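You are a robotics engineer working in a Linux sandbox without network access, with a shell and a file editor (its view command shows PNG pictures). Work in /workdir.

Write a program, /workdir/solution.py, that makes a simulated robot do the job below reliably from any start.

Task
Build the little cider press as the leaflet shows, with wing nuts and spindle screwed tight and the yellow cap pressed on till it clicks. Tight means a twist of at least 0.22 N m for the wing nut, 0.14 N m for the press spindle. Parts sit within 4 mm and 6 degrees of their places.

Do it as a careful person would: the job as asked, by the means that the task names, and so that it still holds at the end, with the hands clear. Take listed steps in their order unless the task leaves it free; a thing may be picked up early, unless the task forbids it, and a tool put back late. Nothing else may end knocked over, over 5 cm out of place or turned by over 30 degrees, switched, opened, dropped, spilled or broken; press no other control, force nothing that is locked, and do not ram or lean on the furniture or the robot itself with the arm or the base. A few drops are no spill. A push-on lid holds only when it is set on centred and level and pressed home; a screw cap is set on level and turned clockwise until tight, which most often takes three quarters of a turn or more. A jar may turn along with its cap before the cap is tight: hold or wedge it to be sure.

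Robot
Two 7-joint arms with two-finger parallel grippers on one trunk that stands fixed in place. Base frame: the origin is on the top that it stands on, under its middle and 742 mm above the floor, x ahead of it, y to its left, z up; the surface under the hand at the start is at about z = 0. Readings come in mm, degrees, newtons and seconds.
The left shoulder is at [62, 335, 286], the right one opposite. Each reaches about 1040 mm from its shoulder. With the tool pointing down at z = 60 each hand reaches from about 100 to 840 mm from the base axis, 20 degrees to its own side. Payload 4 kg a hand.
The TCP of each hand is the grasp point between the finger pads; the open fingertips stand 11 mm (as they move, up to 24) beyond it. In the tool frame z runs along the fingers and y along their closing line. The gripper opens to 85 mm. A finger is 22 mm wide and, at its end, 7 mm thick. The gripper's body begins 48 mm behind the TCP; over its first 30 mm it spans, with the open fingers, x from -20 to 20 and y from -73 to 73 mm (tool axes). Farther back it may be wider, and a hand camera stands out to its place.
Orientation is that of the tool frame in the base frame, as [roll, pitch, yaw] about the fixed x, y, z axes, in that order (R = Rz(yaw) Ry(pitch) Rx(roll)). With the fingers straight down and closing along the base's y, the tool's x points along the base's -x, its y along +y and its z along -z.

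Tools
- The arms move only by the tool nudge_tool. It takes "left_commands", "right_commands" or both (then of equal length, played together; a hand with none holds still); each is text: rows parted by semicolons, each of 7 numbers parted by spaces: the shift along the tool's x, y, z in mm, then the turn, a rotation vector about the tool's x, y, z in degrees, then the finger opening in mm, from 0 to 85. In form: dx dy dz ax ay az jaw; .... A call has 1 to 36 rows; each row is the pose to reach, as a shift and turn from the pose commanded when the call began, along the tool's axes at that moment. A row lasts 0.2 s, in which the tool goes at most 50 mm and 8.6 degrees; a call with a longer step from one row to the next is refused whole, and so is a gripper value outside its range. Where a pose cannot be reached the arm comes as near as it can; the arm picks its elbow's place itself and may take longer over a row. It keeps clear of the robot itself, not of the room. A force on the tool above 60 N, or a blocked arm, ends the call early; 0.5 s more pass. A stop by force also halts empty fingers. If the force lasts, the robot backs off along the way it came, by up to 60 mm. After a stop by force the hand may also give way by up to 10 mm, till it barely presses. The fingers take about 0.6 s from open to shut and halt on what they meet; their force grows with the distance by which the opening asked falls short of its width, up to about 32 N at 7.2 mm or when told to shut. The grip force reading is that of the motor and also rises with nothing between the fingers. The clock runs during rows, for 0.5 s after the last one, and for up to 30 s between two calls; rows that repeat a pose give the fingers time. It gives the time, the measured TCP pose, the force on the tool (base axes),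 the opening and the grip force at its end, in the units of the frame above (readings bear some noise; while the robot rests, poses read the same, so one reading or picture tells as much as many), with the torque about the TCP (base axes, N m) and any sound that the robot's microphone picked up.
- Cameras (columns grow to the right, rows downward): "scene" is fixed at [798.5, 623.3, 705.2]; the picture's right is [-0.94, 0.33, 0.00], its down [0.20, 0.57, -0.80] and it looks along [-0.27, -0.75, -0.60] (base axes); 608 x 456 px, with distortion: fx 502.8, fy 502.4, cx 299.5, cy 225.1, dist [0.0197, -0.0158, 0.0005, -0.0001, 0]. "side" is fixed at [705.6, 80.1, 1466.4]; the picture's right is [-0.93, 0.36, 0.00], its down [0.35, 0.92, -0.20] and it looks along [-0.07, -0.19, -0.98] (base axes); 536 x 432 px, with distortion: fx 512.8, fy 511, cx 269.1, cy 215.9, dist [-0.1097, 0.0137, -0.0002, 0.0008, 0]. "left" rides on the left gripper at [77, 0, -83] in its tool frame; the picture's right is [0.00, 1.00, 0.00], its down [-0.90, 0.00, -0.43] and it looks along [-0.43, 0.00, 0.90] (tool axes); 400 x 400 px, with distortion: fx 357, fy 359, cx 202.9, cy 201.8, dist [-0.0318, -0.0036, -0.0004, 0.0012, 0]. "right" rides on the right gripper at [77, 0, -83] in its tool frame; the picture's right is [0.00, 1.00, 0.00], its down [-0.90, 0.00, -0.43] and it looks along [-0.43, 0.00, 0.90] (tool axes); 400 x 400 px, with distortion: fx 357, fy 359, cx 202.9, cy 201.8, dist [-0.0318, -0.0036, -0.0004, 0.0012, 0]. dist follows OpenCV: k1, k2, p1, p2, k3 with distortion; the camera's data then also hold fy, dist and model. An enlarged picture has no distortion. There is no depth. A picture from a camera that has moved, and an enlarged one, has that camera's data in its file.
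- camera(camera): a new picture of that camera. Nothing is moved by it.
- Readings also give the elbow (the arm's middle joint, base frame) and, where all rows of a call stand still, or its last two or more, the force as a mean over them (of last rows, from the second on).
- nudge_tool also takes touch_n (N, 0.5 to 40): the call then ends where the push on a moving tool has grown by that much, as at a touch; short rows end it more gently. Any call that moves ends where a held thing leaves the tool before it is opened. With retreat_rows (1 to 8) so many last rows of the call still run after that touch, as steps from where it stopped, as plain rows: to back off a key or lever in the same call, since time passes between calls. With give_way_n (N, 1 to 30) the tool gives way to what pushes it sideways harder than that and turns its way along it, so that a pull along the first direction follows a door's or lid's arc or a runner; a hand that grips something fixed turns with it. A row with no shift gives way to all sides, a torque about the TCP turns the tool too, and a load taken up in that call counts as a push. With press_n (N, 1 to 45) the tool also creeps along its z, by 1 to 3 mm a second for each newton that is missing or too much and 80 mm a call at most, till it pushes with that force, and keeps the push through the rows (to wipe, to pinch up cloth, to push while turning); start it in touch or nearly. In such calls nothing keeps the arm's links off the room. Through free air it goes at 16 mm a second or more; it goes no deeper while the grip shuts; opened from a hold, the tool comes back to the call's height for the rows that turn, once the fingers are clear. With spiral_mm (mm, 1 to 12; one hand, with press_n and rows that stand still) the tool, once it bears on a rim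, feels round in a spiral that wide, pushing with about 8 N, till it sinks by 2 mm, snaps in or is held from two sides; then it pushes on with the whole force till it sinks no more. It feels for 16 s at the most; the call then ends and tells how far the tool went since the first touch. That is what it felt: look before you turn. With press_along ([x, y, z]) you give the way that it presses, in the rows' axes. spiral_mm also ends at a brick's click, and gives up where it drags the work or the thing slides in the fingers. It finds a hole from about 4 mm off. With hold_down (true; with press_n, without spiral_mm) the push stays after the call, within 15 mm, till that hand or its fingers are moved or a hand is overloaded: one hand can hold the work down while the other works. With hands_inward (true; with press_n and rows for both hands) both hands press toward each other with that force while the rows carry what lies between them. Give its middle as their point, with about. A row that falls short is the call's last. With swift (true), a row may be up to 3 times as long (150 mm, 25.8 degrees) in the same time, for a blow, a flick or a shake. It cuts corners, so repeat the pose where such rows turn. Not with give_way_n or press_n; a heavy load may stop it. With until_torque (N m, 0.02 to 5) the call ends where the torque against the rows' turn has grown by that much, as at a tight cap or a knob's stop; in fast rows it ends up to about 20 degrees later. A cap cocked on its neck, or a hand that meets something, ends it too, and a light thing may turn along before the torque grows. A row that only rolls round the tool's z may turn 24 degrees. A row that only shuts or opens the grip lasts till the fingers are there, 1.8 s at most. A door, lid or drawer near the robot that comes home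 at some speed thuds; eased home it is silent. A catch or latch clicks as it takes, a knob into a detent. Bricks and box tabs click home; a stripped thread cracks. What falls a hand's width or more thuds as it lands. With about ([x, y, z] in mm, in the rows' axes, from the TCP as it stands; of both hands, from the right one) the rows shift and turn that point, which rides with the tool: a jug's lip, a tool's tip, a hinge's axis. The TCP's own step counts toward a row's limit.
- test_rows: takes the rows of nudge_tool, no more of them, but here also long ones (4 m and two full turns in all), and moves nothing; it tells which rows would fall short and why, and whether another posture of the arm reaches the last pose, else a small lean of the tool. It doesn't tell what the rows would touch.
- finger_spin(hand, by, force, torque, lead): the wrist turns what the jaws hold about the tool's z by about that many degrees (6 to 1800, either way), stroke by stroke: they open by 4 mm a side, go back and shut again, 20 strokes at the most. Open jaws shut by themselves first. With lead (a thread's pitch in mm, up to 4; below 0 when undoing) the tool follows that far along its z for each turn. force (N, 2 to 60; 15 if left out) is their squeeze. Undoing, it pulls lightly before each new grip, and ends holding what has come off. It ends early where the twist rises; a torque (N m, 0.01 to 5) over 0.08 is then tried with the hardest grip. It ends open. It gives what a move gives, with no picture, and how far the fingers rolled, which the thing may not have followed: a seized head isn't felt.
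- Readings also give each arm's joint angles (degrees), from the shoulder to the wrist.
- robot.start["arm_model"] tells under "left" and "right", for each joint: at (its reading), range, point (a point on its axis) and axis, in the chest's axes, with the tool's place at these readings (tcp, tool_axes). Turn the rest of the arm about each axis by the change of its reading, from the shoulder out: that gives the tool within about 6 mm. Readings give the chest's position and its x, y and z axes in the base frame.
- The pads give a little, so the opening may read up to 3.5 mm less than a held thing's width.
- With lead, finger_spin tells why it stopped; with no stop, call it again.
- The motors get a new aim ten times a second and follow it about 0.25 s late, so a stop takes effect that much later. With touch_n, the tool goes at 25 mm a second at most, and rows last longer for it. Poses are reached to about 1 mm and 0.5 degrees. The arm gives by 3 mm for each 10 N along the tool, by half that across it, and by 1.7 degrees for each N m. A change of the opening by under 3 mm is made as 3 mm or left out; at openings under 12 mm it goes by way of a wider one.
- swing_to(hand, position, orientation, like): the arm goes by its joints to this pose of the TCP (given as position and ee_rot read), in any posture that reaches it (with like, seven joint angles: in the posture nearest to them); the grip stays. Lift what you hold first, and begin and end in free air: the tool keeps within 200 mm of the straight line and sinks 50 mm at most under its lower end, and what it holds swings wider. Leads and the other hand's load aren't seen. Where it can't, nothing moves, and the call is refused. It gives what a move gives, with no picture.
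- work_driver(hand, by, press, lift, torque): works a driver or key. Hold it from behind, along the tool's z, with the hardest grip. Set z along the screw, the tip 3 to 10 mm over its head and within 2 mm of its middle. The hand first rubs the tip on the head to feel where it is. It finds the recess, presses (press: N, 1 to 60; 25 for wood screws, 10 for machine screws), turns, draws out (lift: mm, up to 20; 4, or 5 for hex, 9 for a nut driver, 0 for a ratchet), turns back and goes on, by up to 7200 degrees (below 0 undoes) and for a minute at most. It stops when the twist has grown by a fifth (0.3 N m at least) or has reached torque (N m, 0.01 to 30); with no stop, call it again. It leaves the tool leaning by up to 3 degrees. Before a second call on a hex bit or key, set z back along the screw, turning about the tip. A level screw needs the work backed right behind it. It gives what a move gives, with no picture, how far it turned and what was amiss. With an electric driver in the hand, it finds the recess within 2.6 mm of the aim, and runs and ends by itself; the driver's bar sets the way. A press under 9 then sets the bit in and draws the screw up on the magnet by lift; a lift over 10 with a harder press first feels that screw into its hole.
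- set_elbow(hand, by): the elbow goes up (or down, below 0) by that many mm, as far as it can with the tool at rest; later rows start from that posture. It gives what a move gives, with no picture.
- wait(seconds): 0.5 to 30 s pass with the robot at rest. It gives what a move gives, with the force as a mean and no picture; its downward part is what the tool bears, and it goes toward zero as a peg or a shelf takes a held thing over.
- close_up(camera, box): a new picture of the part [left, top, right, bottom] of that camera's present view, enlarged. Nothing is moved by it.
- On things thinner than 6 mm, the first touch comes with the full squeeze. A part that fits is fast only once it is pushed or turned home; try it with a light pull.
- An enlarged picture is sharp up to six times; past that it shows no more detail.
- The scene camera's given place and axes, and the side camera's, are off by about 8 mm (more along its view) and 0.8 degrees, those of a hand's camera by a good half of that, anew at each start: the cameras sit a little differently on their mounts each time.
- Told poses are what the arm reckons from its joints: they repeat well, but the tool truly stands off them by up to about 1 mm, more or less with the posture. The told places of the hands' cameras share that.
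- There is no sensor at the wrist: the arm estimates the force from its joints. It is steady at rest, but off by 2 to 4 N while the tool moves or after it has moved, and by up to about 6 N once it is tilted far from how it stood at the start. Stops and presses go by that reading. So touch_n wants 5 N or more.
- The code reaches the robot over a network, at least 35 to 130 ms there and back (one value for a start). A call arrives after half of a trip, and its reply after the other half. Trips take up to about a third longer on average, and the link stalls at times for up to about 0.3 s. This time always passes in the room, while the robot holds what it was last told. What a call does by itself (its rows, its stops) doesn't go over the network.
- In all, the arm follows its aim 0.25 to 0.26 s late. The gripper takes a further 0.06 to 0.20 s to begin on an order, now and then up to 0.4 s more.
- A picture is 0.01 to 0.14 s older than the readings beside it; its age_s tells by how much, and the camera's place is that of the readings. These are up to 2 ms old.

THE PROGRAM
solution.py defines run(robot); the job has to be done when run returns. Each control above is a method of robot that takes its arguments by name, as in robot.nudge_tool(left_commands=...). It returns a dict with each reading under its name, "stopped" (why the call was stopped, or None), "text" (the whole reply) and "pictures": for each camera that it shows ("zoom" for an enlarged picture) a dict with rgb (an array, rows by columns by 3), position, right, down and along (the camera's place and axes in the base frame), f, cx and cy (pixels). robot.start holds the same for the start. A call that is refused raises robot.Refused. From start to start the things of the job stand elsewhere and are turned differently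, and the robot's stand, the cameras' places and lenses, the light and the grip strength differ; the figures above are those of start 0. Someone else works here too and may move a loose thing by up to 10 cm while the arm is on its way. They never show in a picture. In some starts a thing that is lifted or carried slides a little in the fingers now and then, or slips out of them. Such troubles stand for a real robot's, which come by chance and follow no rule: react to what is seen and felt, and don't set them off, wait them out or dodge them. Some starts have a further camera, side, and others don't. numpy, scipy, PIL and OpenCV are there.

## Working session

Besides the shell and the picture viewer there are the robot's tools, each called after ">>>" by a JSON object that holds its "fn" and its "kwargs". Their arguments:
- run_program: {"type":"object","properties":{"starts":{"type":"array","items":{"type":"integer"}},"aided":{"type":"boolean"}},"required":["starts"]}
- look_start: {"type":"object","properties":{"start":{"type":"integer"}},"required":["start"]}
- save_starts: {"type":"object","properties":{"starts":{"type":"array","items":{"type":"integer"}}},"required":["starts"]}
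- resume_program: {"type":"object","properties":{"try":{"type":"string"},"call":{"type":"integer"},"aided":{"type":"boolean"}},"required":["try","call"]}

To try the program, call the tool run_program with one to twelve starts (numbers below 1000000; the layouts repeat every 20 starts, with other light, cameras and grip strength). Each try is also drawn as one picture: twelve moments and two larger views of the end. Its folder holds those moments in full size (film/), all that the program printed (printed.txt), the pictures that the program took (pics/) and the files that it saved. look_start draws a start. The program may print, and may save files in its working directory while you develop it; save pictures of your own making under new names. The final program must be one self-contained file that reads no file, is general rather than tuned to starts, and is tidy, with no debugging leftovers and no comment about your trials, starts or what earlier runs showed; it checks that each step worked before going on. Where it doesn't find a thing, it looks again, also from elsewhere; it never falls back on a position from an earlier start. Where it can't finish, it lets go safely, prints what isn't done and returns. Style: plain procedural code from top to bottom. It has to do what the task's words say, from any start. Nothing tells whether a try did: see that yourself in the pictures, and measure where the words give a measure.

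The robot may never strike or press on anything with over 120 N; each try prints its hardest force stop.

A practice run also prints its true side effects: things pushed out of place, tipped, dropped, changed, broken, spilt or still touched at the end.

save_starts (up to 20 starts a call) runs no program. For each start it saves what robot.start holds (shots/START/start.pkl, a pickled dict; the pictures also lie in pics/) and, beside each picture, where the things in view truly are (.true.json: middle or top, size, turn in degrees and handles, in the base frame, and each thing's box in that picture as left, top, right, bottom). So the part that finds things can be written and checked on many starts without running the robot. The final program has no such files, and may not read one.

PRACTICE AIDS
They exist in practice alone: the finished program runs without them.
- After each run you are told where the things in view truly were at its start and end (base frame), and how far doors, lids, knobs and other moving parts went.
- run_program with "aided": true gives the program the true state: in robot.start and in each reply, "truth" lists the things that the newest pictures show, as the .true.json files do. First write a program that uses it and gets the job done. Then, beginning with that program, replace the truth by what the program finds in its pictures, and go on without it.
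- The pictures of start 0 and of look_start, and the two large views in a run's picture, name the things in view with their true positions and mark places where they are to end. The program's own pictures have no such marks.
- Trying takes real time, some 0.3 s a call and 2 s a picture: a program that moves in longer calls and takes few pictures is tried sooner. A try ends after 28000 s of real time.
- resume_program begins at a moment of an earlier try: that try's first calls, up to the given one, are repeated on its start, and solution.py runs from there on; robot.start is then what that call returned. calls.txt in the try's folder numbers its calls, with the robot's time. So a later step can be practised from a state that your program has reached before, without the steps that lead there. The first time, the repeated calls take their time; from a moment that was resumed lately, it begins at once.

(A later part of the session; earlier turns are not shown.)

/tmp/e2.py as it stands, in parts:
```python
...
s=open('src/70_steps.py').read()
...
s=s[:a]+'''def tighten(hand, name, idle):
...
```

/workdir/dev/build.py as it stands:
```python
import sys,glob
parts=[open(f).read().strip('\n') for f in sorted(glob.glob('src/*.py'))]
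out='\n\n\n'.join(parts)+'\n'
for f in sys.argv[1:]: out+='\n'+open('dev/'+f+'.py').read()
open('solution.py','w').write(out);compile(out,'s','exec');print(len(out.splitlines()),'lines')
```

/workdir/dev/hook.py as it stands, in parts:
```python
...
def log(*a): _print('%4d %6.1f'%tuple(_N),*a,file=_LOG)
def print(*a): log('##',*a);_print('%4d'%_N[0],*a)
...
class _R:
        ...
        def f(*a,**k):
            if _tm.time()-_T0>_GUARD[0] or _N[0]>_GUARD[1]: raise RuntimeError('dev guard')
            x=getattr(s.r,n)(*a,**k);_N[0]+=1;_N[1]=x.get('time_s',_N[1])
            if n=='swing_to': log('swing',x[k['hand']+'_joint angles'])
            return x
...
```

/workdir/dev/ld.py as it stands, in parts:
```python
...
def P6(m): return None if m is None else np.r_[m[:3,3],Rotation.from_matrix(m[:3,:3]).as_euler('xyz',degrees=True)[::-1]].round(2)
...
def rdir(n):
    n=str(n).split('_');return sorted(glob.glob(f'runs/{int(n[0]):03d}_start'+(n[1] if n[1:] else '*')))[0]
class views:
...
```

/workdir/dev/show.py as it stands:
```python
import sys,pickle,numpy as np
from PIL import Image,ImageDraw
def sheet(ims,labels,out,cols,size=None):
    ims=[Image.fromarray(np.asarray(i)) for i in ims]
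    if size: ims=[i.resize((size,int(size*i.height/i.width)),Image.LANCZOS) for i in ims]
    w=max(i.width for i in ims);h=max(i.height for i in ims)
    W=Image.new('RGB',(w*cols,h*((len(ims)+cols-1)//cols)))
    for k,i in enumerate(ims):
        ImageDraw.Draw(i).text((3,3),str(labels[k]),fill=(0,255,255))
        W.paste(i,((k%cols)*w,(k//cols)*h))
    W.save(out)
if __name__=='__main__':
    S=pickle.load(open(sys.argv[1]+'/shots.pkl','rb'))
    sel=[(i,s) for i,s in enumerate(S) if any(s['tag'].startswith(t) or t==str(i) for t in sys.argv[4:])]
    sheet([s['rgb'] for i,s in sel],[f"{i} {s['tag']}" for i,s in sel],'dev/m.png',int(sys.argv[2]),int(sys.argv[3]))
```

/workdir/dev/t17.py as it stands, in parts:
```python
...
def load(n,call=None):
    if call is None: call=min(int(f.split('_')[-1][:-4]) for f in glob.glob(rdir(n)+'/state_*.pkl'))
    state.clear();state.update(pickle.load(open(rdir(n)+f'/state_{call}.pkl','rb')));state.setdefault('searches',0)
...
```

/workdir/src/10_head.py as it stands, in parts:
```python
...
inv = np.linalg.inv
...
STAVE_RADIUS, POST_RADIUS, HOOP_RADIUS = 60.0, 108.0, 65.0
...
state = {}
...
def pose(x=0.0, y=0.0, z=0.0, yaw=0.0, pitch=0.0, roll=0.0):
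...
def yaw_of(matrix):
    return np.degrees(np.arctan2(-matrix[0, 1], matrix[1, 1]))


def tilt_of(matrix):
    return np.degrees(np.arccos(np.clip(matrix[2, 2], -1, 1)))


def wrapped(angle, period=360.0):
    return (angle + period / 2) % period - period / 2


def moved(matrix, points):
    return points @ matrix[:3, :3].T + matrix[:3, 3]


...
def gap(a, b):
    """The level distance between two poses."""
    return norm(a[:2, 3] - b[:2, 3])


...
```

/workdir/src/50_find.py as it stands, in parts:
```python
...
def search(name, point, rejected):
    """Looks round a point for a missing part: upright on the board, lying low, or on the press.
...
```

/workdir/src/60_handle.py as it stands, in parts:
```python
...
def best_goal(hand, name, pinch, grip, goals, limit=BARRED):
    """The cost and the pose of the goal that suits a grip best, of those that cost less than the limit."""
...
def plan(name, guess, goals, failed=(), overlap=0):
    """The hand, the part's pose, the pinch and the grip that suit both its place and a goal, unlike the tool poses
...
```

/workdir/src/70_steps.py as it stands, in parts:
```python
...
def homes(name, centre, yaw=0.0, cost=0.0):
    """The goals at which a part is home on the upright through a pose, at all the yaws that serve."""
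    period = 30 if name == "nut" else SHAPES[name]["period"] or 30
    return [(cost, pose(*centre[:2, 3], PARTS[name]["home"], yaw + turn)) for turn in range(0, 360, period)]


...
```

```bash
cd /workdir && ls runs | tail -40 && ls runs/028_start30 | head -40 && grep -a -E "=====|plan " runs/028_start30/log.txt | cut -c1-200 | head -60; cat dev/t24.py
```

```text
024_start17
024_start18
024_start19
024_start8
024_start9
025_start8
026_start8
027_start20
027_start21
027_start22
027_start23
027_start25
027_start26
027_start27
027_start28
027_start29
028_start30
028_start31
028_start32
028_start33
028_start34
028_start35
028_start36
028_start37
028_start38
028_start39
028_start40
028_start41
029_start42
029_start43
029_start44
029_start45
029_start46
029_start47
029_start48
029_start49
029_start50
029_start51
029_start52
029_start53
calls.txt
film
film.png
fits.pkl
log.txt
pics
printed.txt
solution.py
state.pkl
state_130.pkl
state_327.pkl
state_351.pkl
state_376.pkl
state_403.pkl
state_428.pkl
state_537.pkl
state_645.pkl
state_648.pkl
state_783.pkl
state_803.pkl
views.pkl
 130  257.8 ===== stave real 589
 130  257.8 plan stave 20 goals right w30/46 grip [  0.    0.  116.6 -90.    0.  180. ] tool [ 559.2 -345.9  128.6  -90.4    0.  -180. ] joints [-40.2, 15.5, -23.0, 84.6, 5.9, 81.0, -5.3] 
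 150  289.9 ===== stave real 654
 150  289.9 plan stave 18 goals right w30/46 grip [   0.     0.   116.6  -90.     0.  -180. ] tool [ 627.3 -345.7  128.6  -89.7    0.   180. ] joints [-2.8, 39.1, -58.8, 90.1, 34.9, 70.8, 27.5] 
 170  319.9 ===== stave real 704
 170  319.9 plan stave 16 goals right w30/46 grip [  0.    0.  116.6 -90.    0.  180. ] tool [ 558.9 -391.8  128.6  -90.2    0.  -180. ] joints [15.8, 23.2, -24.1, 96.5, 10.6, 62.5, -96.8] 
 189  345.8 ===== stave real 748
 189  345.8 plan stave 14 goals right w30/46 grip [  0.    0.  116.6 -90.    0.  180. ] tool [ 627.3 -392.1  128.6  -90.2    0.  -180. ] joints [6.6, 20.1, -32.3, 102.6, 12.2, 60.7, -61.6] 
 208  372.4 ===== stave real 792
 208  372.4 plan stave 12 goals right w30/46 grip [ -0.    0.  116.6 -90.    0.  180. ] tool [ 558.8 -438.2  128.6  -89.5    0.   180. ] joints [0.8, 36.6, -47.3, 84.1, 27.5, 71.3, 2.7] 
 228  401.2 ===== stave real 831
 228  401.2 plan stave 10 goals right w30/46 grip [  0.    0.  116.6 -90.    0.  180. ] tool [ 627.  -438.4  128.6  -89.3    0.   180. ] joints [-6.2, 20.3, -42.7, 105.1, 15.8, 60.9, -24.6] 
 248  429.2 ===== stave real 872
 248  429.2 plan stave 8 goals right w30/46 grip [   0.     0.   116.6  -90.     0.  -180. ] tool [ 558.7 -484.4  128.6  -89.     0.   180. ] joints [1.0, 35.1, -39.7, 82.8, 23.2, 70.5, -25.5] 
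 267  458.9 ===== stave real 917
 267  458.9 plan stave 6 goals right w30/46 grip [ -0.    0.  116.6 -90.    0.  180. ] tool [ 627.  -484.5  128.6  -89.2    0.   180. ] joints [-16.9, 23.8, -51.6, 103.8, 21.2, 62.6, 11.8] 
 288  491.7 ===== stave real 969
 288  491.7 plan stave 4 goals right w30/46 grip [  0.    0.  116.6 -90.    0.  180. ] tool [ 558.9 -530.6  128.6  -89.3    0.   180. ] joints [-21.7, 31.6, -59.6, 98.4, 29.5, 67.5, 43.9] 
 308  523.7 ===== stave real 1024
 308  523.7 plan stave 2 goals right w30/46 grip [ -0.    0.  116.6 -90.    0.  180. ] tool [ 627.1 -530.9  128.6  -89.7    0.   180. ] joints [0.7, 31.1, -31.0, 85.9, 16.7, 67.6, -52.4] 
 327  552.0 ===== hoop real 1077
 327  552.0 plan hoop 12 goals right w15/40 grip [ 32.5 -56.3  35.4  30.    0.  180. ] tool [ 374.3 -468.2   47.4  -59.2    0.   180. ] joints [2.3, 26.0, -22.8, 92.2, 11.2, 64.1, -81.9] 
 351  591.6 ===== plate real 1132
 351  591.6 plan plate 12 goals right w16/44 grip [ -0.    0.   60.3  90.    0.  180. ] tool [409.9  85.5  72.3  -0.5   0.  180. ] joints [-20.9, 43.4, -76.2, 84.6, 32.1, 83.8, 86.4] 
 376  638.5 ===== block real 1203
 376  638.5 plan block 2 goals left w40/64 grip [  0.    0.   56.6 180.    0.  180. ] tool [394.6 220.5  68.6 -89.6   0.  180. ] joints [-3.3, 14.6, 26.1, 85.5, -6.2, 81.6, 7.4] 
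 403  690.5 ===== beam real 1287
 403  690.5 plan beam 2 goals right w34/60 grip [  0.    0.   26.2   0.    0.  180. ] tool [ 615.3 -144.8   38.2   90.1    0.   180. ] joints [-43.7, 16.2, -27.6, 84.5, 7.1, 81.2, -6.4] 
 428  737.2 ===== nut real 1351
 428  737.2 plan nut 12 goals left w20/44 grip [  0.    0.   26.7 180.    0.  180. ] tool [ 604.3  129.5   38.7  -90.1    0.  -180. ] joints [9.6, 16.2, 44.3, 86.2, -11.6, 82.2, 12.7] 
 537  935.9 ===== nut real 1858
 537  935.9 plan nut 12 goals right w20/44 grip [ -5.3  -0.   29.    0.  -16.  180. ] tool [604.1 199.5  41.   88.8 -16.  180. ] joints [29.1, 27.1, -11.8, 78.1, 5.6, 75.2, 56.0] 
 645 1133.9 ===== spindle real 2402
 645 1133.9 plan spindle 4 goals right w32/58 grip [  0.    0.   82.9  60.    0.  180. ] tool [604.7  55.3  94.9 -20.1   0.  180. ] joints [36.2, 15.8, 33.0, 96.7, -9.0, 70.1, 70.4] 
 648 1139.5 ===== spindle real 2409
 648 1139.5 plan spindle 4 goals right w32/58 grip [  0.    0.   82.9  60.    0.  180. ] tool [ 604.9   55.1   94.9  -29.3    0.  -180. ] joints [47.6, 60.6, 45.0, 39.1, -38.0, 89.9, -41.3] 
 783 1368.1 ===== handle real 3016
 783 1368.1 plan handle 2 goals right w24/50 grip [  0.    0.   26.5   0.    0.  180. ] tool [515.2 115.1  38.5  89.9   0.  180. ] joints [41.8, 19.0, 23.7, 87.8, -7.9, 74.9, 68.8] 
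 803 1396.0 ===== cap real 3059
 803 1396.0 plan cap 12 goals left w22/48 grip [  0.   -0.   26.1  30.    0.  180. ] tool [ 515.   245.2   38.1  -61.2    0.  -180. ] joints [9.9, 16.1, 44.8, 86.5, -11.7, 82.0, 13.0] 
# dry run of the motion layer with a fake robot: plan + travel for all parts with real leaflet
from t5 import *
import ld
G=ld.__dict__
class Fake:
    Refused=RuntimeError
    def nudge_tool(s,**k):
        h=[x for x in HANDS if x+'_commands' in k][0];rows=np.array([[float(v) for v in r.split()] for r in k[h+'_commands'].split(';')])
        assert len(rows)<=36
        prev=np.eye(4);a=state[h]
        for r in rows:
            T=twist(r[:6]);d=six_of(inv(prev)@T);assert norm(d[:3])<=50 and (norm(d[3:])<=8.6 or (norm(d[3:5])<.1 and abs(d[5])<=24)),d
            prev=T;s.path.append((h,a['aim']@T,a['load']))
        a['pose']=a['aim']@prev;a['joints']=[0,20,0,70,0,90,wrist_turn(h,a['pose'])*(1 if h=='right' else -1)];return {'stopped':None}
F=Fake()
for n,leaf in(('23_9',(-174,-163,-1)),('23_14',(-125,-135,0)),('23_13',(-295,-172,-8))):
    setup(n);truthlist();state['robot']=F;F.path=[];state['shunned']=[('table',np.eye(4)),('leaflet',pose(leaf[0],leaf[1],0,leaf[2]))]
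    for h in HANDS: state[h].update(aim=state[h]['pose'],width=30,joints=[0,20,0,70,0,90,0])
    def go(name,goals):
        guess=state['found'][name].pop(0);hand,place,pinch,grip=plan(name,guess,goals,[]);arm=state[use(hand)];F.path=[];t=time.time()
        travel(hand,place@grip@pose(z=-60));glide(hand,place@grip);arm.update(load=name,pinch=pinch,grip=grip);lift(hand,30);n0=len(F.path)
        goal=best_goal(hand,name,pinch,grip,goals)[1];travel(hand,raised(goal@grip,PARTS[name]['mouth']+15))
        things=fixed_things(hand)+loose_parts()
        c=min(clearance(hand_shape(pinch['width'],pinch['width']+6),T,things) for h,T,l in F.path);c2=min(clearance(body_of(name),T@inv(grip),things) for h,T,l in F.path[n0:])
        W=moved(inv(arm['press']),np.array([T[:3,3] for h,T,l in F.path[n0:]]))
        print(n,name,hand,'hand %.0f load %.0f'%(c,c2),'rows',len(W),'y %.0f..%.0f zmax %.0f'%(W[:,1].min(),W[:,1].max(),W[:,2].max()),'strain %.0f'%max(strain(h,T) for h,T,l in F.path),'%.1fs'%(time.time()-t),flush=True)
        arm['load']=None;home=inv(arm['press'])@goal;state['built'].append((name,home));return home
    S=list(SOCK);c=np.eye(4)
    while S:
        h=go('stave',sockets_goals(S));S=[s for s in S if gap(s,h)>10]
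    for k in('hoop','plate','block','beam'): go(k,homes(k,c))
    for x in(-108,108): go('nut',homes('nut',pose(x)))
    go('spindle',homes('spindle',c,2));go('handle',homes('handle',c));go('cap',homes('cap',c))
```

```bash
cd /workdir && cat > dev/t66.py <<'E'
from ld import *
import os
socks=[pose(yaw=yaw)@pose(STAVE_RADIUS,yaw=90) for yaw in (180,216,252,144,288,108,324,0,72,36)]
def desc(r): return 'None' if r is None else f"{r[0]} w{r[2]['width']}/{r[2]['opening']} grip {P6(r[3]).round(1)}"
for n in sys.argv[1:]:
    d=rdir(n);L=open(d+'/log.txt').read().splitlines();seen=set()
    for i,l in enumerate(L):
        m=re.match(r' *(\d+) +\S+ ===== (\w+)',l)
        if not m or not os.path.exists(f'{d}/state_{m[1]}.pkl'): continue
        name=m[2];state.clear();state.update(pickle.load(open(f'{d}/state_{m[1]}.pkl','rb')))
        key=(name,len(state['built']))
        if key in seen or not state['found'][name]: continue
        seen.add(key);B=dict(state['built']);c=np.eye(4)
        old=next(x for x in L[i:] if ' plan ' in x);old=re.sub(r'.* goals ','',old).split(' tool')[0]
        if name=='stave':
            if len(state['built'])>1: continue
            S=list(socks);out=[]
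            while S and state['found'][name]:
                g=state['found'][name].pop(0);goals=[x for r,s in enumerate(S) for x in homes('stave',s,yaw_of(s),4*r)]
                r=plan(name,g,goals)
                if r is None: out.append('None');continue
                go=inv(state[r[0]]['press'])@best_goal(r[0],name,r[2],r[3],goals)[1];state['built'].append((name,go));S=[s for s in S if gap(s,go)>10]
                out.append(f"{r[0][0]}{r[2]['width']}/{r[2]['opening']}:{180-tilt_of(r[3]):.0f}")
            print(n,' '.join(out),flush=True);continue
        goals={'block':lambda:homes(name,B['plate']),'nut':lambda:homes(name,pose(POST_RADIUS*(1 if 'nut' in B else -1))),'spindle':lambda:homes(name,B['beam'],2),
          'handle':lambda:homes(name,B['spindle'],wrapped(yaw_of(B['spindle']),90)),'cap':lambda:homes(name,B['spindle'])}.get(name,lambda:homes(name,c))()
        g=state['found'][name].pop(0);t=time.time();r=plan(name,g,goals)
        a=desc(r);f=lambda s:(s.split(' grip')[0],np.array(re.findall(r'-?[\d.]+',s.split('grip')[-1]),float))
        same=a==old=='None' or (a!='None' and old!='None' and f(a)[0]==f(old)[0] and np.abs(wrapped(f(a)[1]-f(old)[1])).max()<1)
        print(n,name,'same' if same else f'NEW {a} OLD {old}','%.0fs'%(time.time()-t),flush=True)
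E
(timeout 550 python3 dev/t66.py 28_30 28_31 28_32 28_33 28_34 28_35 28_36 > /tmp/a.txt 2>&1 &) ; timeout 550 python3 dev/t66.py 28_37 28_38 28_39 28_40 28_41 27_22 27_23 27_25 27_26 27_28 > /tmp/b.txt 2>&1; sleep 1; cat /tmp/a.txt /tmp/b.txt | grep -v ' same [0-3]s' | cut -c1-220; cat /tmp/a.txt /tmp/b.txt | grep -c same
```

```text
28_30 r30/46:0 r30/46:0 r30/46:0 r30/46:0 r30/46:0 r30/46:0 r30/46:0 r30/46:0 r30/46:0 r30/46:0
28_31 l30/46:0 r30/46:0 l30/46:0 r30/46:0 l30/46:0 r30/46:0 r30/46:0 r30/46:0 r30/46:16 r30/46:0
28_32 r30/46:0 r30/46:0 r30/46:0 r30/46:0 r30/46:0 r30/46:0 r30/46:0 r30/46:0 r30/46:0 r30/46:0
28_33 l30/46:0 r30/46:0 l30/46:0 r30/46:0 l30/46:0 r30/46:0 r30/46:0 r30/46:0 r30/46:16 r30/46:0
28_34 r30/46:0 r30/46:0 r30/46:0 r30/46:0 r30/46:0 r30/46:0 r30/46:0 r30/46:0 r30/46:0 r30/46:0
28_35 r30/46:0 r30/46:0 r30/46:0 r30/46:0 r30/46:0 r30/46:0 r30/46:0 r30/46:0 r30/46:0 r30/46:0
28_36 l30/46:0 r30/46:0 l30/46:0 r30/46:0 l30/46:0 r30/46:0 r30/46:0 r30/46:0 r30/46:16
28_37 l30/46:0 r30/46:0 l30/46:0 r30/46:0 l30/46:0 r30/46:0 r30/46:0 r30/46:0 r30/46:16 r30/46:0
28_38 r30/46:0 r30/46:0 r30/46:0 r30/46:0 r30/46:0 r30/46:0 r30/46:0 r30/46:0 r30/46:0 r30/46:0
28_39 r30/46:0 r30/46:0 r30/46:0 r30/46:0 r30/46:0 r30/46:0 r30/46:0 r30/46:0 r30/46:0 r30/46:0
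28_40 r30/46:0 r30/46:0 r30/46:0 r30/46:0 r30/46:0 r30/46:0 r30/46:0 r30/46:0 r30/46:0 r30/46:0
28_41 r30/46:0 r30/46:0 r30/46:0 r30/46:0 r30/46:0 r30/46:0 r30/46:0 r30/46:0 r30/46:0 r30/46:0
27_22 r30/46:0 r30/46:0 r30/46:0 r30/46:0 r30/46:0 r30/46:0 r30/46:0 r30/46:0 r30/46:0 r30/46:0
27_23 l30/46:0 r30/46:0 l30/46:0 r30/46:0 l30/46:0 r30/46:0 r30/46:0 r30/46:0 r30/46:16 r30/46:0
27_25 l30/46:0 r30/46:0 l30/46:0 r30/46:0 l30/46:0 r30/46:0 r30/46:0 r30/46:0 r30/46:16 r30/46:0
27_26 l30/46:0 r30/46:0 l30/46:0 r30/46:0 l30/46:0 r30/46:0 r30/46:0 r30/46:0 r30/46:16 r30/46:0
27_28 l30/46:0 r30/46:0 l30/46:0 r30/46:0 l30/46:0 r30/46:0 r30/46:0 r30/46:0 r30/46:16 r30/46:0
151
```

```bash
cd /workdir; grep -a -E "##|spot|search| pin_down|drag|find_leaflet" runs/028_start36/log.txt | cut -c1-260 | head -70
```

```text
  88  136.0 spot beam v[17, 18, 19, 20, 21, 22, 23, 24] 0.93[-1, 160, 22, 0] cpu 4
  88  136.0 spot hoop v[17, 18, 19, 20, 21, 22, 23, 24] 0.98[290, -25, 24, 0] cpu 4
  88  136.0 spot handle v[17, 18, 19, 20, 21, 22, 23, 24] 0.58[-261, 59, 19, 0] cpu 5
  88  136.0 spot plate v[17, 18, 19, 20, 21, 22, 23, 24] 0.61[-231, -46, 41, 0] cpu 6
  88  136.0 spot spindle v[17, 18, 19, 20, 21, 22, 23, 24] 0.44[-201, 149, 60, 0] cpu 7
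  88  136.0 spot block v[17, 18, 19, 20, 21, 22, 23, 24] 0.92[-366, -62, 40, 0] cpu 4
  88  136.0 spot cap v[17, 18, 19, 20, 21, 22, 23, 24] 0.78[-391, 59, 21, 0] cpu 3
  88  136.0 spot nut v[17, 18, 19, 20, 21, 22, 23, 24] 0.42[-276, 149, 23, 0] 0.40[-351, 149, 23, 0] cpu 7
  99  185.5 spot nut v[25, 26, 27] 0.60[-350, 149, 23, 0] 0.51[-275, 149, 23, 0] cpu 3
  99  185.5 spot stave v[17, 18, 19, 20, 21, 22, 23, 24] 0.58[385, 172, 64, 0] 0.52[247, 104, 65, 0] 0.50[385, 105, 64, 0] 0.49[201, 104, 64, 0] 0.48[246, 172, 65, 0] 0.42[339, 105, 65, 0] 0.40[201, 172, 65, 0] 0.32[269, 170, 65, 0] 0.30[315, 179, 64, 0] cpu 7
 116  222.7 spot stave v[28, 29, 30, 31, 32] 0.63[385, 105, 65, 0] 0.62[339, 105, 64, 0] 0.59[200, 104, 64, 0] 0.56[200, 173, 65, 0] 0.56[339, 173, 64, 0] 0.55[247, 105, 64, 0] 0.53[293, 105, 64, 0] 0.51[293, 172, 64, 0] 0.49[247, 173, 64, 0] cpu 6
 131  256.1 find_leaflet v[33, 34, 35, 36] q0.12 0.49 0.05 0.19 0.09 0.06 0.08 0.04 0.14 [('leaflet', array([-287.4, -158. ,   -4.6,    3.6,    0.8,   -0.4]))] 
 142  277.7 ## Trying again: the stave slipped out of the fingers.
 156  302.4 spot stave v[39, 40, 41, 42] 0.29[255, 178, 64, 0] 
 165  320.2 pin_down stave None v[43, 44, 45] best 0.24 raw 0.36 cpu 6
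 165  320.2 spot stave v[39, 40, 41, 42] 0.55[104, 111, 20, 89] 0.39[121, 262, 60, 19] cpu 18
 174  359.1 pin_down stave ([104, 112, 20, 90], array([ 399.3, -118.3,   19.5,  -45.8,   -0.6,  -89.9])) v[46, 47, 48] best 0.75 raw 0.75 
 174  359.1 search stave [152.  86. 187.] True missing 1 cpu 30
 183  377.1 ## Trying again: the stave needs another grip.
 200  407.9 spot stave v[51, 52, 53, 54]  
 200  407.9 spot stave v[51, 52, 53, 54] 0.60[180, -71, 17, 90] 0.36[149, -61, 25, 88] cpu 17
 209  441.6 pin_down stave ([180, -71, 19, 90], array([291. , -43.3,  18.5,  44.7,  -1.9, -89.9])) v[55, 56, 57] best 0.66 raw 0.66 
 209  441.6 search stave [180. -70.  19.] True missing 1 cpu 23
 220  463.3 ## Trying again: the stave was not gripped.
 232  481.9 spot stave v[60, 61, 62, 63]  
 232  481.9 spot stave v[60, 61, 62, 63] 0.61[181, -76, 18, 89] cpu 18
 241  516.8 pin_down stave ([181, -76, 19, 90], array([292.9, -33.2,  19. ,  55.2,  -3.8, -89.7])) v[64, 65, 66] best 0.65 raw 0.65 
 241  516.8 search stave [180. -71.  19.] True missing 1 cpu 24
 250  533.5 ## Trying again: the stave needs another grip.
 266  560.5 spot stave v[69, 70, 71, 72]  cpu 3
 266  560.5 spot stave v[69, 70, 71, 72] 0.63[179, -69, 17, 90] 0.39[149, -60, 24, 88] cpu 18
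 275  595.5 pin_down stave ([180, -69, 19, 90], array([ 292.3,  -44.3,   18.7, -135.6,    2.7,   89.9])) v[73, 74, 75] best 0.67 raw 0.67 
 275  595.5 search stave [180. -70.  19.] True missing 1 cpu 24
 296  636.2 ## Trying again: the stave cannot be set in as it lies in the fingers.
 314  672.5 spot stave v[80, 81, 82, 83]  
 314  672.5 spot stave v[80, 81, 82, 83] 0.64[179, -64, 17, 90] 0.45[151, -63, 15, 89] cpu 17
 324  708.3 pin_down stave ([179, -64, 19, 90], array([296. , -47.8,  18.5,  44.3,  -2.1, -89.6])) v[84, 85, 86] best 0.69 raw 0.69 
 324  708.3 search stave [180. -70.  15.] True missing 1 cpu 23
 335  729.3 ## Trying again: the stave was not gripped.
 353  766.8 spot stave v[89, 90, 91, 92]  
 353  766.8 spot stave v[89, 90, 91, 92] 0.62[182, -70, 18, 90] 0.32[151, -60, 21, 94] cpu 18
 362  801.5 pin_down stave ([182, -70, 19, 90], array([293.2, -41.2,  18.9,  50.6,  -3.4, -89.7])) v[93, 94, 95] best 0.66 raw 0.66 
 362  801.5 search stave [179. -64.  19.] True missing 1 cpu 24
 399  862.6 ## Trying again: the stave slipped out of the fingers.
 411  882.4 spot stave v[103, 104, 105, 106] 0.58[201, 172, 64, 0] 
 420  899.2 pin_down stave ([201, 173, 64, 0], array([ 410.9, -193.4,   12. ,  134.8,    0. ,    0. ])) v[107, 108, 109] best 0.64 raw 0.64 cpu 4
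 420  899.2 search stave [200. 173.  98.] True missing 1 cpu 7
 594 1160.4 spot stave v[142, 143, 144, 145]  
 594 1160.4 spot stave v[142, 143, 144, 145] 0.39[-155, -53, 17, 92] cpu 17
 604 1197.3 pin_down stave None v[146, 147, 148] best 0.00 raw 0.32 cpu 3
 604 1197.3 spot stave v[142, 143, 144, 145] 0.28[111, 22, 175, 17] cpu 37
 613 1243.0 pin_down stave None v[149, 150, 151] best -0.00 raw 0.14 cpu 6
 613 1243.0 search stave [  0. -20.   0.] False missing 1 cpu 67
 628 1278.3 spot stave v[152, 153, 154, 155] 0.25[-44, 271, 65, 0] 
 637 1295.9 pin_down stave None v[156, 157, 158] best -0.00 raw 0.10 cpu 5
 637 1295.9 spot stave v[152, 153, 154, 155] 0.24[-8, 308, 18, 82] 0.23[-37, 308, 58, 75] cpu 18
 646 1332.8 pin_down stave None v[159, 160, 161] best -0.00 raw 0.07 
 655 1349.6 pin_down stave None v[162, 163, 164] best -0.00 raw 0.11 
 655 1349.6 spot stave v[152, 153, 154, 155] 0.34[-52, 2, 130, 7] 0.25[-2, -18, 80, 81] cpu 39
 664 1396.3 pin_down stave None v[165, 166, 167] best 0.00 raw 0.14 cpu 5
 673 1415.2 pin_down stave None v[168, 169, 170] best 0.00 raw 0.34 cpu 3
 673 1415.2 search stave [  0. 150.   0.] False missing 1 cpu 79
 688 1447.6 spot stave v[171, 172, 173, 174]  
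 688 1447.6 spot stave v[171, 172, 173, 174]  cpu 18
 688 1447.6 search stave [  -0. -200.    0.] False missing 1 cpu 21
 703 1498.8 spot stave v[175, 176, 177, 178] 0.17[-344, -35, 65, 0] 
 712 1516.7 pin_down stave None v[179, 180, 181] best 0.18 raw 0.22 cpu 4
 712 1516.7 spot stave v[175, 176, 177, 178] 0.40[-194, 68, 17, 94] 0.34[-122, 42, 29, 91] cpu 17
 721 1552.9 pin_down stave None v[182, 183, 184] best 0.00 raw 0.28 
 730 1571.5 pin_down stave None v[185, 186, 187] best 0.19 raw 0.38 cpu 5
```

```bash
cd /workdir && for d in runs/027_* runs/028_*; do echo "$d: $(grep -a '##' $d/log.txt | sed 's/.*## //' | tr '\n' '|' | cut -c1-400)"; done
```

```text
runs/027_start20: The press is built.|
runs/027_start21: Trying again: the block was not gripped.|The press is built.|
runs/027_start22: Trying again: the plate is not where it was seen.|Trying again: the block slipped out of the fingers.|Trying again: the nut lies askew in the fingers.|The press is built.|
runs/027_start23: The press is built.|
runs/027_start25: The press is built.|
runs/027_start26: Trying again: the spindle has shifted.|The press is built.|
runs/027_start27: Trying again: the spindle has shifted.|The press is built.|
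runs/027_start28: The press is built.|
runs/027_start29: Trying again: the stave slipped out of the fingers.|Trying again: the stave slipped out of the fingers.|The press is built.|
runs/028_start30: Trying again: the spindle has shifted.|The press is built.|
runs/028_start31: The press is built.|
runs/028_start32: The press is built.|
runs/028_start33: The press is built.|
runs/028_start34: Trying again: the plate was not gripped.|The press is built.|
runs/028_start35: The press is built.|
runs/028_start36: Trying again: the stave slipped out of the fingers.|Trying again: the stave needs another grip.|Trying again: the stave was not gripped.|Trying again: the stave needs another grip.|Trying again: the stave cannot be set in as it lies in the fingers.|Trying again: the stave was not gripped.|Trying again: the stave slipped out of the fingers.|
runs/028_start37: Trying again: the block is not where it was seen.|The press is built.|
runs/028_start38: Trying again: the stave slipped out of the fingers.|Trying again: the beam is not where it was seen.|The press is built.|
runs/028_start39: Trying again: the stave slipped out of the fingers.|Trying again: the block is not where it was seen.|The press is built.|
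runs/028_start40: Trying again: the left hand was stopped in row 4 (left hand): the held thing left the tool; the commanded pose is now the measured one.|The press is built.|
runs/028_start41: The press is built.|
```

```bash
cd /workdir && grep -a -E "##|spot|search| pin_down|drag|=====" runs/028_start36/log.txt | cut -c1-200 | sed -n '95,150p'; diff <(sed -n '/^def survey/,/^def pin_down/p' runs/028_start36/solution.py) <(sed -n '/^def survey/,/^def pin_down/p' src/50_find.py); diff <(sed -n '/^def spot/,/^def find_leaflet/p' runs/028_start36/solution.py) <(sed -n '/^def spot/,/^def find_leaflet/p' src/50_find.py);  diff <(sed -n '/^def clearest/,/^def spot/p' runs/028_start36/solution.py) <(sed -n '/^def clearest/,/^def spot/p' src/50_find.py)
```

```text
 783 1709.6 pin_down stave None v[202, 203, 204] best -0.00 raw 0.27 cpu 4
 783 1709.6 search stave [200. 150.   0.] False missing 1 cpu 23
 797 1739.7 spot stave v[205, 206, 207, 208] 0.20[-203, 303, 64, 0] 
 806 1755.7 pin_down stave None v[209, 210, 211] best 0.16 raw 0.16 cpu 4
 806 1755.7 spot stave v[205, 206, 207, 208] 0.52[-79, 162, 48, 76] 0.41[-86, 82, 48, 75] cpu 17
 815 1793.3 pin_down stave None v[212, 213, 214] best 0.23 raw 0.60 
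 825 1812.4 pin_down stave None v[215, 216, 217] best 0.18 raw 0.41 cpu 3
 825 1812.4 search stave [-200.  150.    0.] False missing 1 cpu 30
 837 1834.2 spot stave v[218, 219, 220, 221] 0.21[-51, -229, 64, 0] 
 846 1852.2 pin_down stave None v[222, 223, 224] best 0.00 raw 0.09 cpu 4
 846 1852.2 spot stave v[218, 219, 220, 221]  cpu 16
 846 1852.2 search stave [-200. -200.    0.] False missing 1 cpu 23
 858 1890.7 spot stave v[225, 226, 227, 228]  
 858 1890.7 spot stave v[225, 226, 227, 228] 0.23[345, -209, 76, 52] cpu 17
 868 1926.8 pin_down stave None v[229, 230, 231] best -0.00 raw 0.17 cpu 3
 868 1926.8 search stave [ 200. -200.    0.] False missing 1 cpu 23
 881 1951.3 spot stave v[232, 233, 234, 235] 0.21[-424, -49, 65, 0] 
 890 1968.2 pin_down stave None v[236, 237, 238] best 0.00 raw 0.32 cpu 4
 890 1968.2 spot stave v[232, 233, 234, 235] 0.26[-380, 155, 43, 90] 0.23[-379, 30, 18, 84] cpu 17
 899 2001.4 pin_down stave None v[239, 240, 241] best -0.00 raw 0.17 cpu 3
 908 2020.9 pin_down stave None v[242, 243, 244] best 0.00 raw 0.17 
 908 2020.9 search stave [-400.  -20.    0.] False missing 1 cpu 31
 912 2038.5   send travel<search right 11 [ 145.6 -245.1  269.6  141.7   -4.9  179.9] e [-63.9 -50.4 -20.7  -3.5  -1.1  35.6] F [ 0.  -2.4 -2.1] T [ 0.44  0.02 -0.08] w 85.1   [54.8, -25.9, 12.0, 131.
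 913 2039.3   send travel<search right 5 [ 145.8 -245.3  269.7  141.6   -5.   179.9] e [-64.1 -50.6 -20.8  -3.5  -1.   35.7] F [-0.1 -2.3 -2.1] T [ 0.42  0.   -0.08] w 85.1   [54.7, -25.9, 12.2, 131.6
 930 2074.3 spot stave v[245, 246, 247] 0.20[529, -39, 65, 0] 
 936 2087.4 pin_down stave None v[248] best 0.42 raw 0.42 
 936 2087.4 spot stave v[245, 246, 247] 0.33[338, 105, 30, 90] 0.32[375, 64, 15, 89] cpu 15
 948 2127.3 pin_down stave None v[249, 250, 251] best 0.26 raw 0.59 
 957 2144.3 pin_down stave None v[252, 253, 254] best 0.00 raw 0.30 
 957 2144.3 search stave [400. -20.   0.] False missing 1 cpu 26
 973 2175.1 spot stave v[255, 256, 257, 258] 0.59[384, 173, 65, 0] 
 982 2192.2 pin_down stave ([385, 173, 64, 0], array([ 281. , -323.2,   12. ,  135. ,    0. ,    0. ])) v[259, 260, 261] best 0.55 raw 0.55 cpu 4
 982 2192.2 search stave [400. 150.   0.] True missing 0 cpu 7
1002 2226.4 ===== hoop real 3460
1026 2268.1 ===== plate real 3511
1052 2320.8 ===== block real 3578
1076 2363.7 ===== beam real 3658
1100 2408.7 ===== nut real 3731
1211 2614.9 ===== nut real 4226
1320 2815.2 ===== spindle real 4714
19c19
<             places = spot(close, name, pose(*group[:2]), (150, 150), count=count) or places
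---
>             places = spot(close, name, pose(*group[:2]), (150, 150), count=count, guesses=places) or places
1c1
< def spot(views, name, area, spans, heights=None, count=1):
---
> def spot(views, name, area, spans, heights=None, count=1, guesses=()):
14c14
<     found = clearest(views, name, starts, bool(heights), count)
---
>     found = clearest(views, name, [*guesses, *starts], bool(heights), count)
11c11
< def spot(views, name, area, spans, heights=None, count=1):
---
> def spot(views, name, area, spans, heights=None, count=1, guesses=()):
```

```bash
cd /workdir && for d in runs/027_* runs/028_* runs/029_*; do echo "$d: $(grep -a -m2 'spot stave' $d/log.txt | awk '{n=gsub(/\[/,"["); printf "%d ", n-1}') $(grep -a -m2 'spot nut' $d/log.txt | awk '{n=gsub(/\[/,"["); printf "%d ", n-1}')"; done | paste - - -
```

```text
runs/027_start20: 7 10  2 2 	runs/027_start21: 7 10  2 2 	runs/027_start22: 10 10  2 2 
runs/027_start23: 10 10  2 2 	runs/027_start25: 10 10  2 2 	runs/027_start26: 8 10  2 2 
runs/027_start27: 7 10  2 2 	runs/027_start28: 9 10  2 2 	runs/027_start29: 8 10  2 2 
runs/028_start30: 8 10  1 2 	runs/028_start31: 8 10  2 2 	runs/028_start32: 10 10  2 2 
runs/028_start33: 8 10  2 2 	runs/028_start34: 9 10  2 2 	runs/028_start35: 8 10  2 2 
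runs/028_start36: 9 9  2 2 	runs/028_start37: 10 10  2 2 	runs/028_start38: 7 10  2 2 
runs/028_start39: 8 10  2 2 	runs/028_start40: 8 10  2 2 	runs/028_start41: 8 10  2 2 
runs/029_start42: 7 10  2 2 	runs/029_start43: 10 10  2 2 	runs/029_start44: 10 10  2 2 
runs/029_start45: 8 10  2 2 	runs/029_start46: 9 10  2 2 	runs/029_start47: 7 10  1 2 
runs/029_start48: 10 10  2 2 	runs/029_start49: 9 10  2 2 	runs/029_start50: 7 10  2 2 
runs/029_start51: 10 10  2 2 	runs/029_start52: 8 10  2 2 	runs/029_start53: 10 10  2 2 
```

```bash
cd /workdir && timeout 500 python3 dev/t24.py 2>&1 | tail -62 | awk '{print}' | cut -c1-120 | awk 'NR%3==0'; python3 dev/build.py hook && python3 -m pyflakes solution.py 2>&1 | head
```

```text
23_9 stave right hand 15 load 5 rows 27 y -57..120 zmax 278 strain 1 0.4s
23_9 stave right hand 15 load 5 rows 28 y 57..172 zmax 278 strain 0 0.4s
23_9 stave right hand 15 load 5 rows 30 y 57..137 zmax 278 strain 0 0.5s
23_9 plate right hand 15 load 15 rows 27 y -45..-0 zmax 282 strain 0 0.8s
23_9 nut left hand 2 load 11 rows 18 y 0..150 zmax 249 strain 0 0.6s
23_9 handle right hand 3 load 15 rows 25 y 0..110 zmax 274 strain 0 0.8s
23_14 stave right hand 15 load 15 rows 21 y -57..173 zmax 205 strain 1 0.4s
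23_14 stave right hand 15 load 5 rows 27 y -75..105 zmax 278 strain 1 0.5s
23_14 stave right hand 15 load 5 rows 38 y -0..173 zmax 335 strain 0 0.7s
23_14 hoop right hand 11 load 15 rows 27 y -66..32 zmax 257 strain 2 1.0s
23_14 beam right hand 3 load 15 rows 19 y -0..160 zmax 248 strain 0 0.4s
23_14 spindle left hand 15 load 15 rows 21 y 0..150 zmax 291 strain 6 0.9s
23_13 stave right hand 15 load 15 rows 20 y 0..108 zmax 212 strain 0 0.4s
23_13 stave right hand 15 load 5 rows 28 y 35..174 zmax 278 strain 1 0.4s
23_13 stave right hand 15 load 5 rows 31 y -63..106 zmax 335 strain 6 0.5s
23_13 stave right hand 15 load 5 rows 30 y 35..174 zmax 278 strain 6 0.5s
23_13 block left hand 15 load 12 rows 32 y -60..0 zmax 279 strain 0 0.7s
23_13 nut left hand 3 load 12 rows 34 y -3..160 zmax 250 strain 8 1.0s
23_13 cap left hand 2 load 15 rows 27 y -0..92 zmax 274 strain 3 0.9s
1745 lines
python3.13: No module named pyflakes
```

```bash
cd /workdir && cat > dev/t67.py <<'E'
# offline: exercise measure_hold, fetch's failure branch and search with stubs
from ld import *
import ld
state.update(pickle.load(open(rdir('29_44')+'/state.pkl','rb')))
print({k:len(v) for k,v in state['found'].items()},[n for n,_ in state['built']][-4:])
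V=views('29_44')
calls=[]
def la(hand,point,radius,count,lean=0):
    calls.append((hand,point,radius));return []
ld.look_around=la
print(search('spindle',moved(state['left']['press'],np.array([0,20,0.])),[]),calls)
E
timeout 300 python3 dev/t67.py
```

```text
{'stave': 0, 'hoop': 0, 'plate': 0, 'block': 0, 'beam': 0, 'nut': 0, 'spindle': 0, 'handle': 1, 'cap': 1} ['block', 'beam', 'nut', 'nut']
False [('left', array([445.41,  56.57,  50.  ]), 175), ('left', array([431.31,  70.76, 190.  ]), 175)]
```

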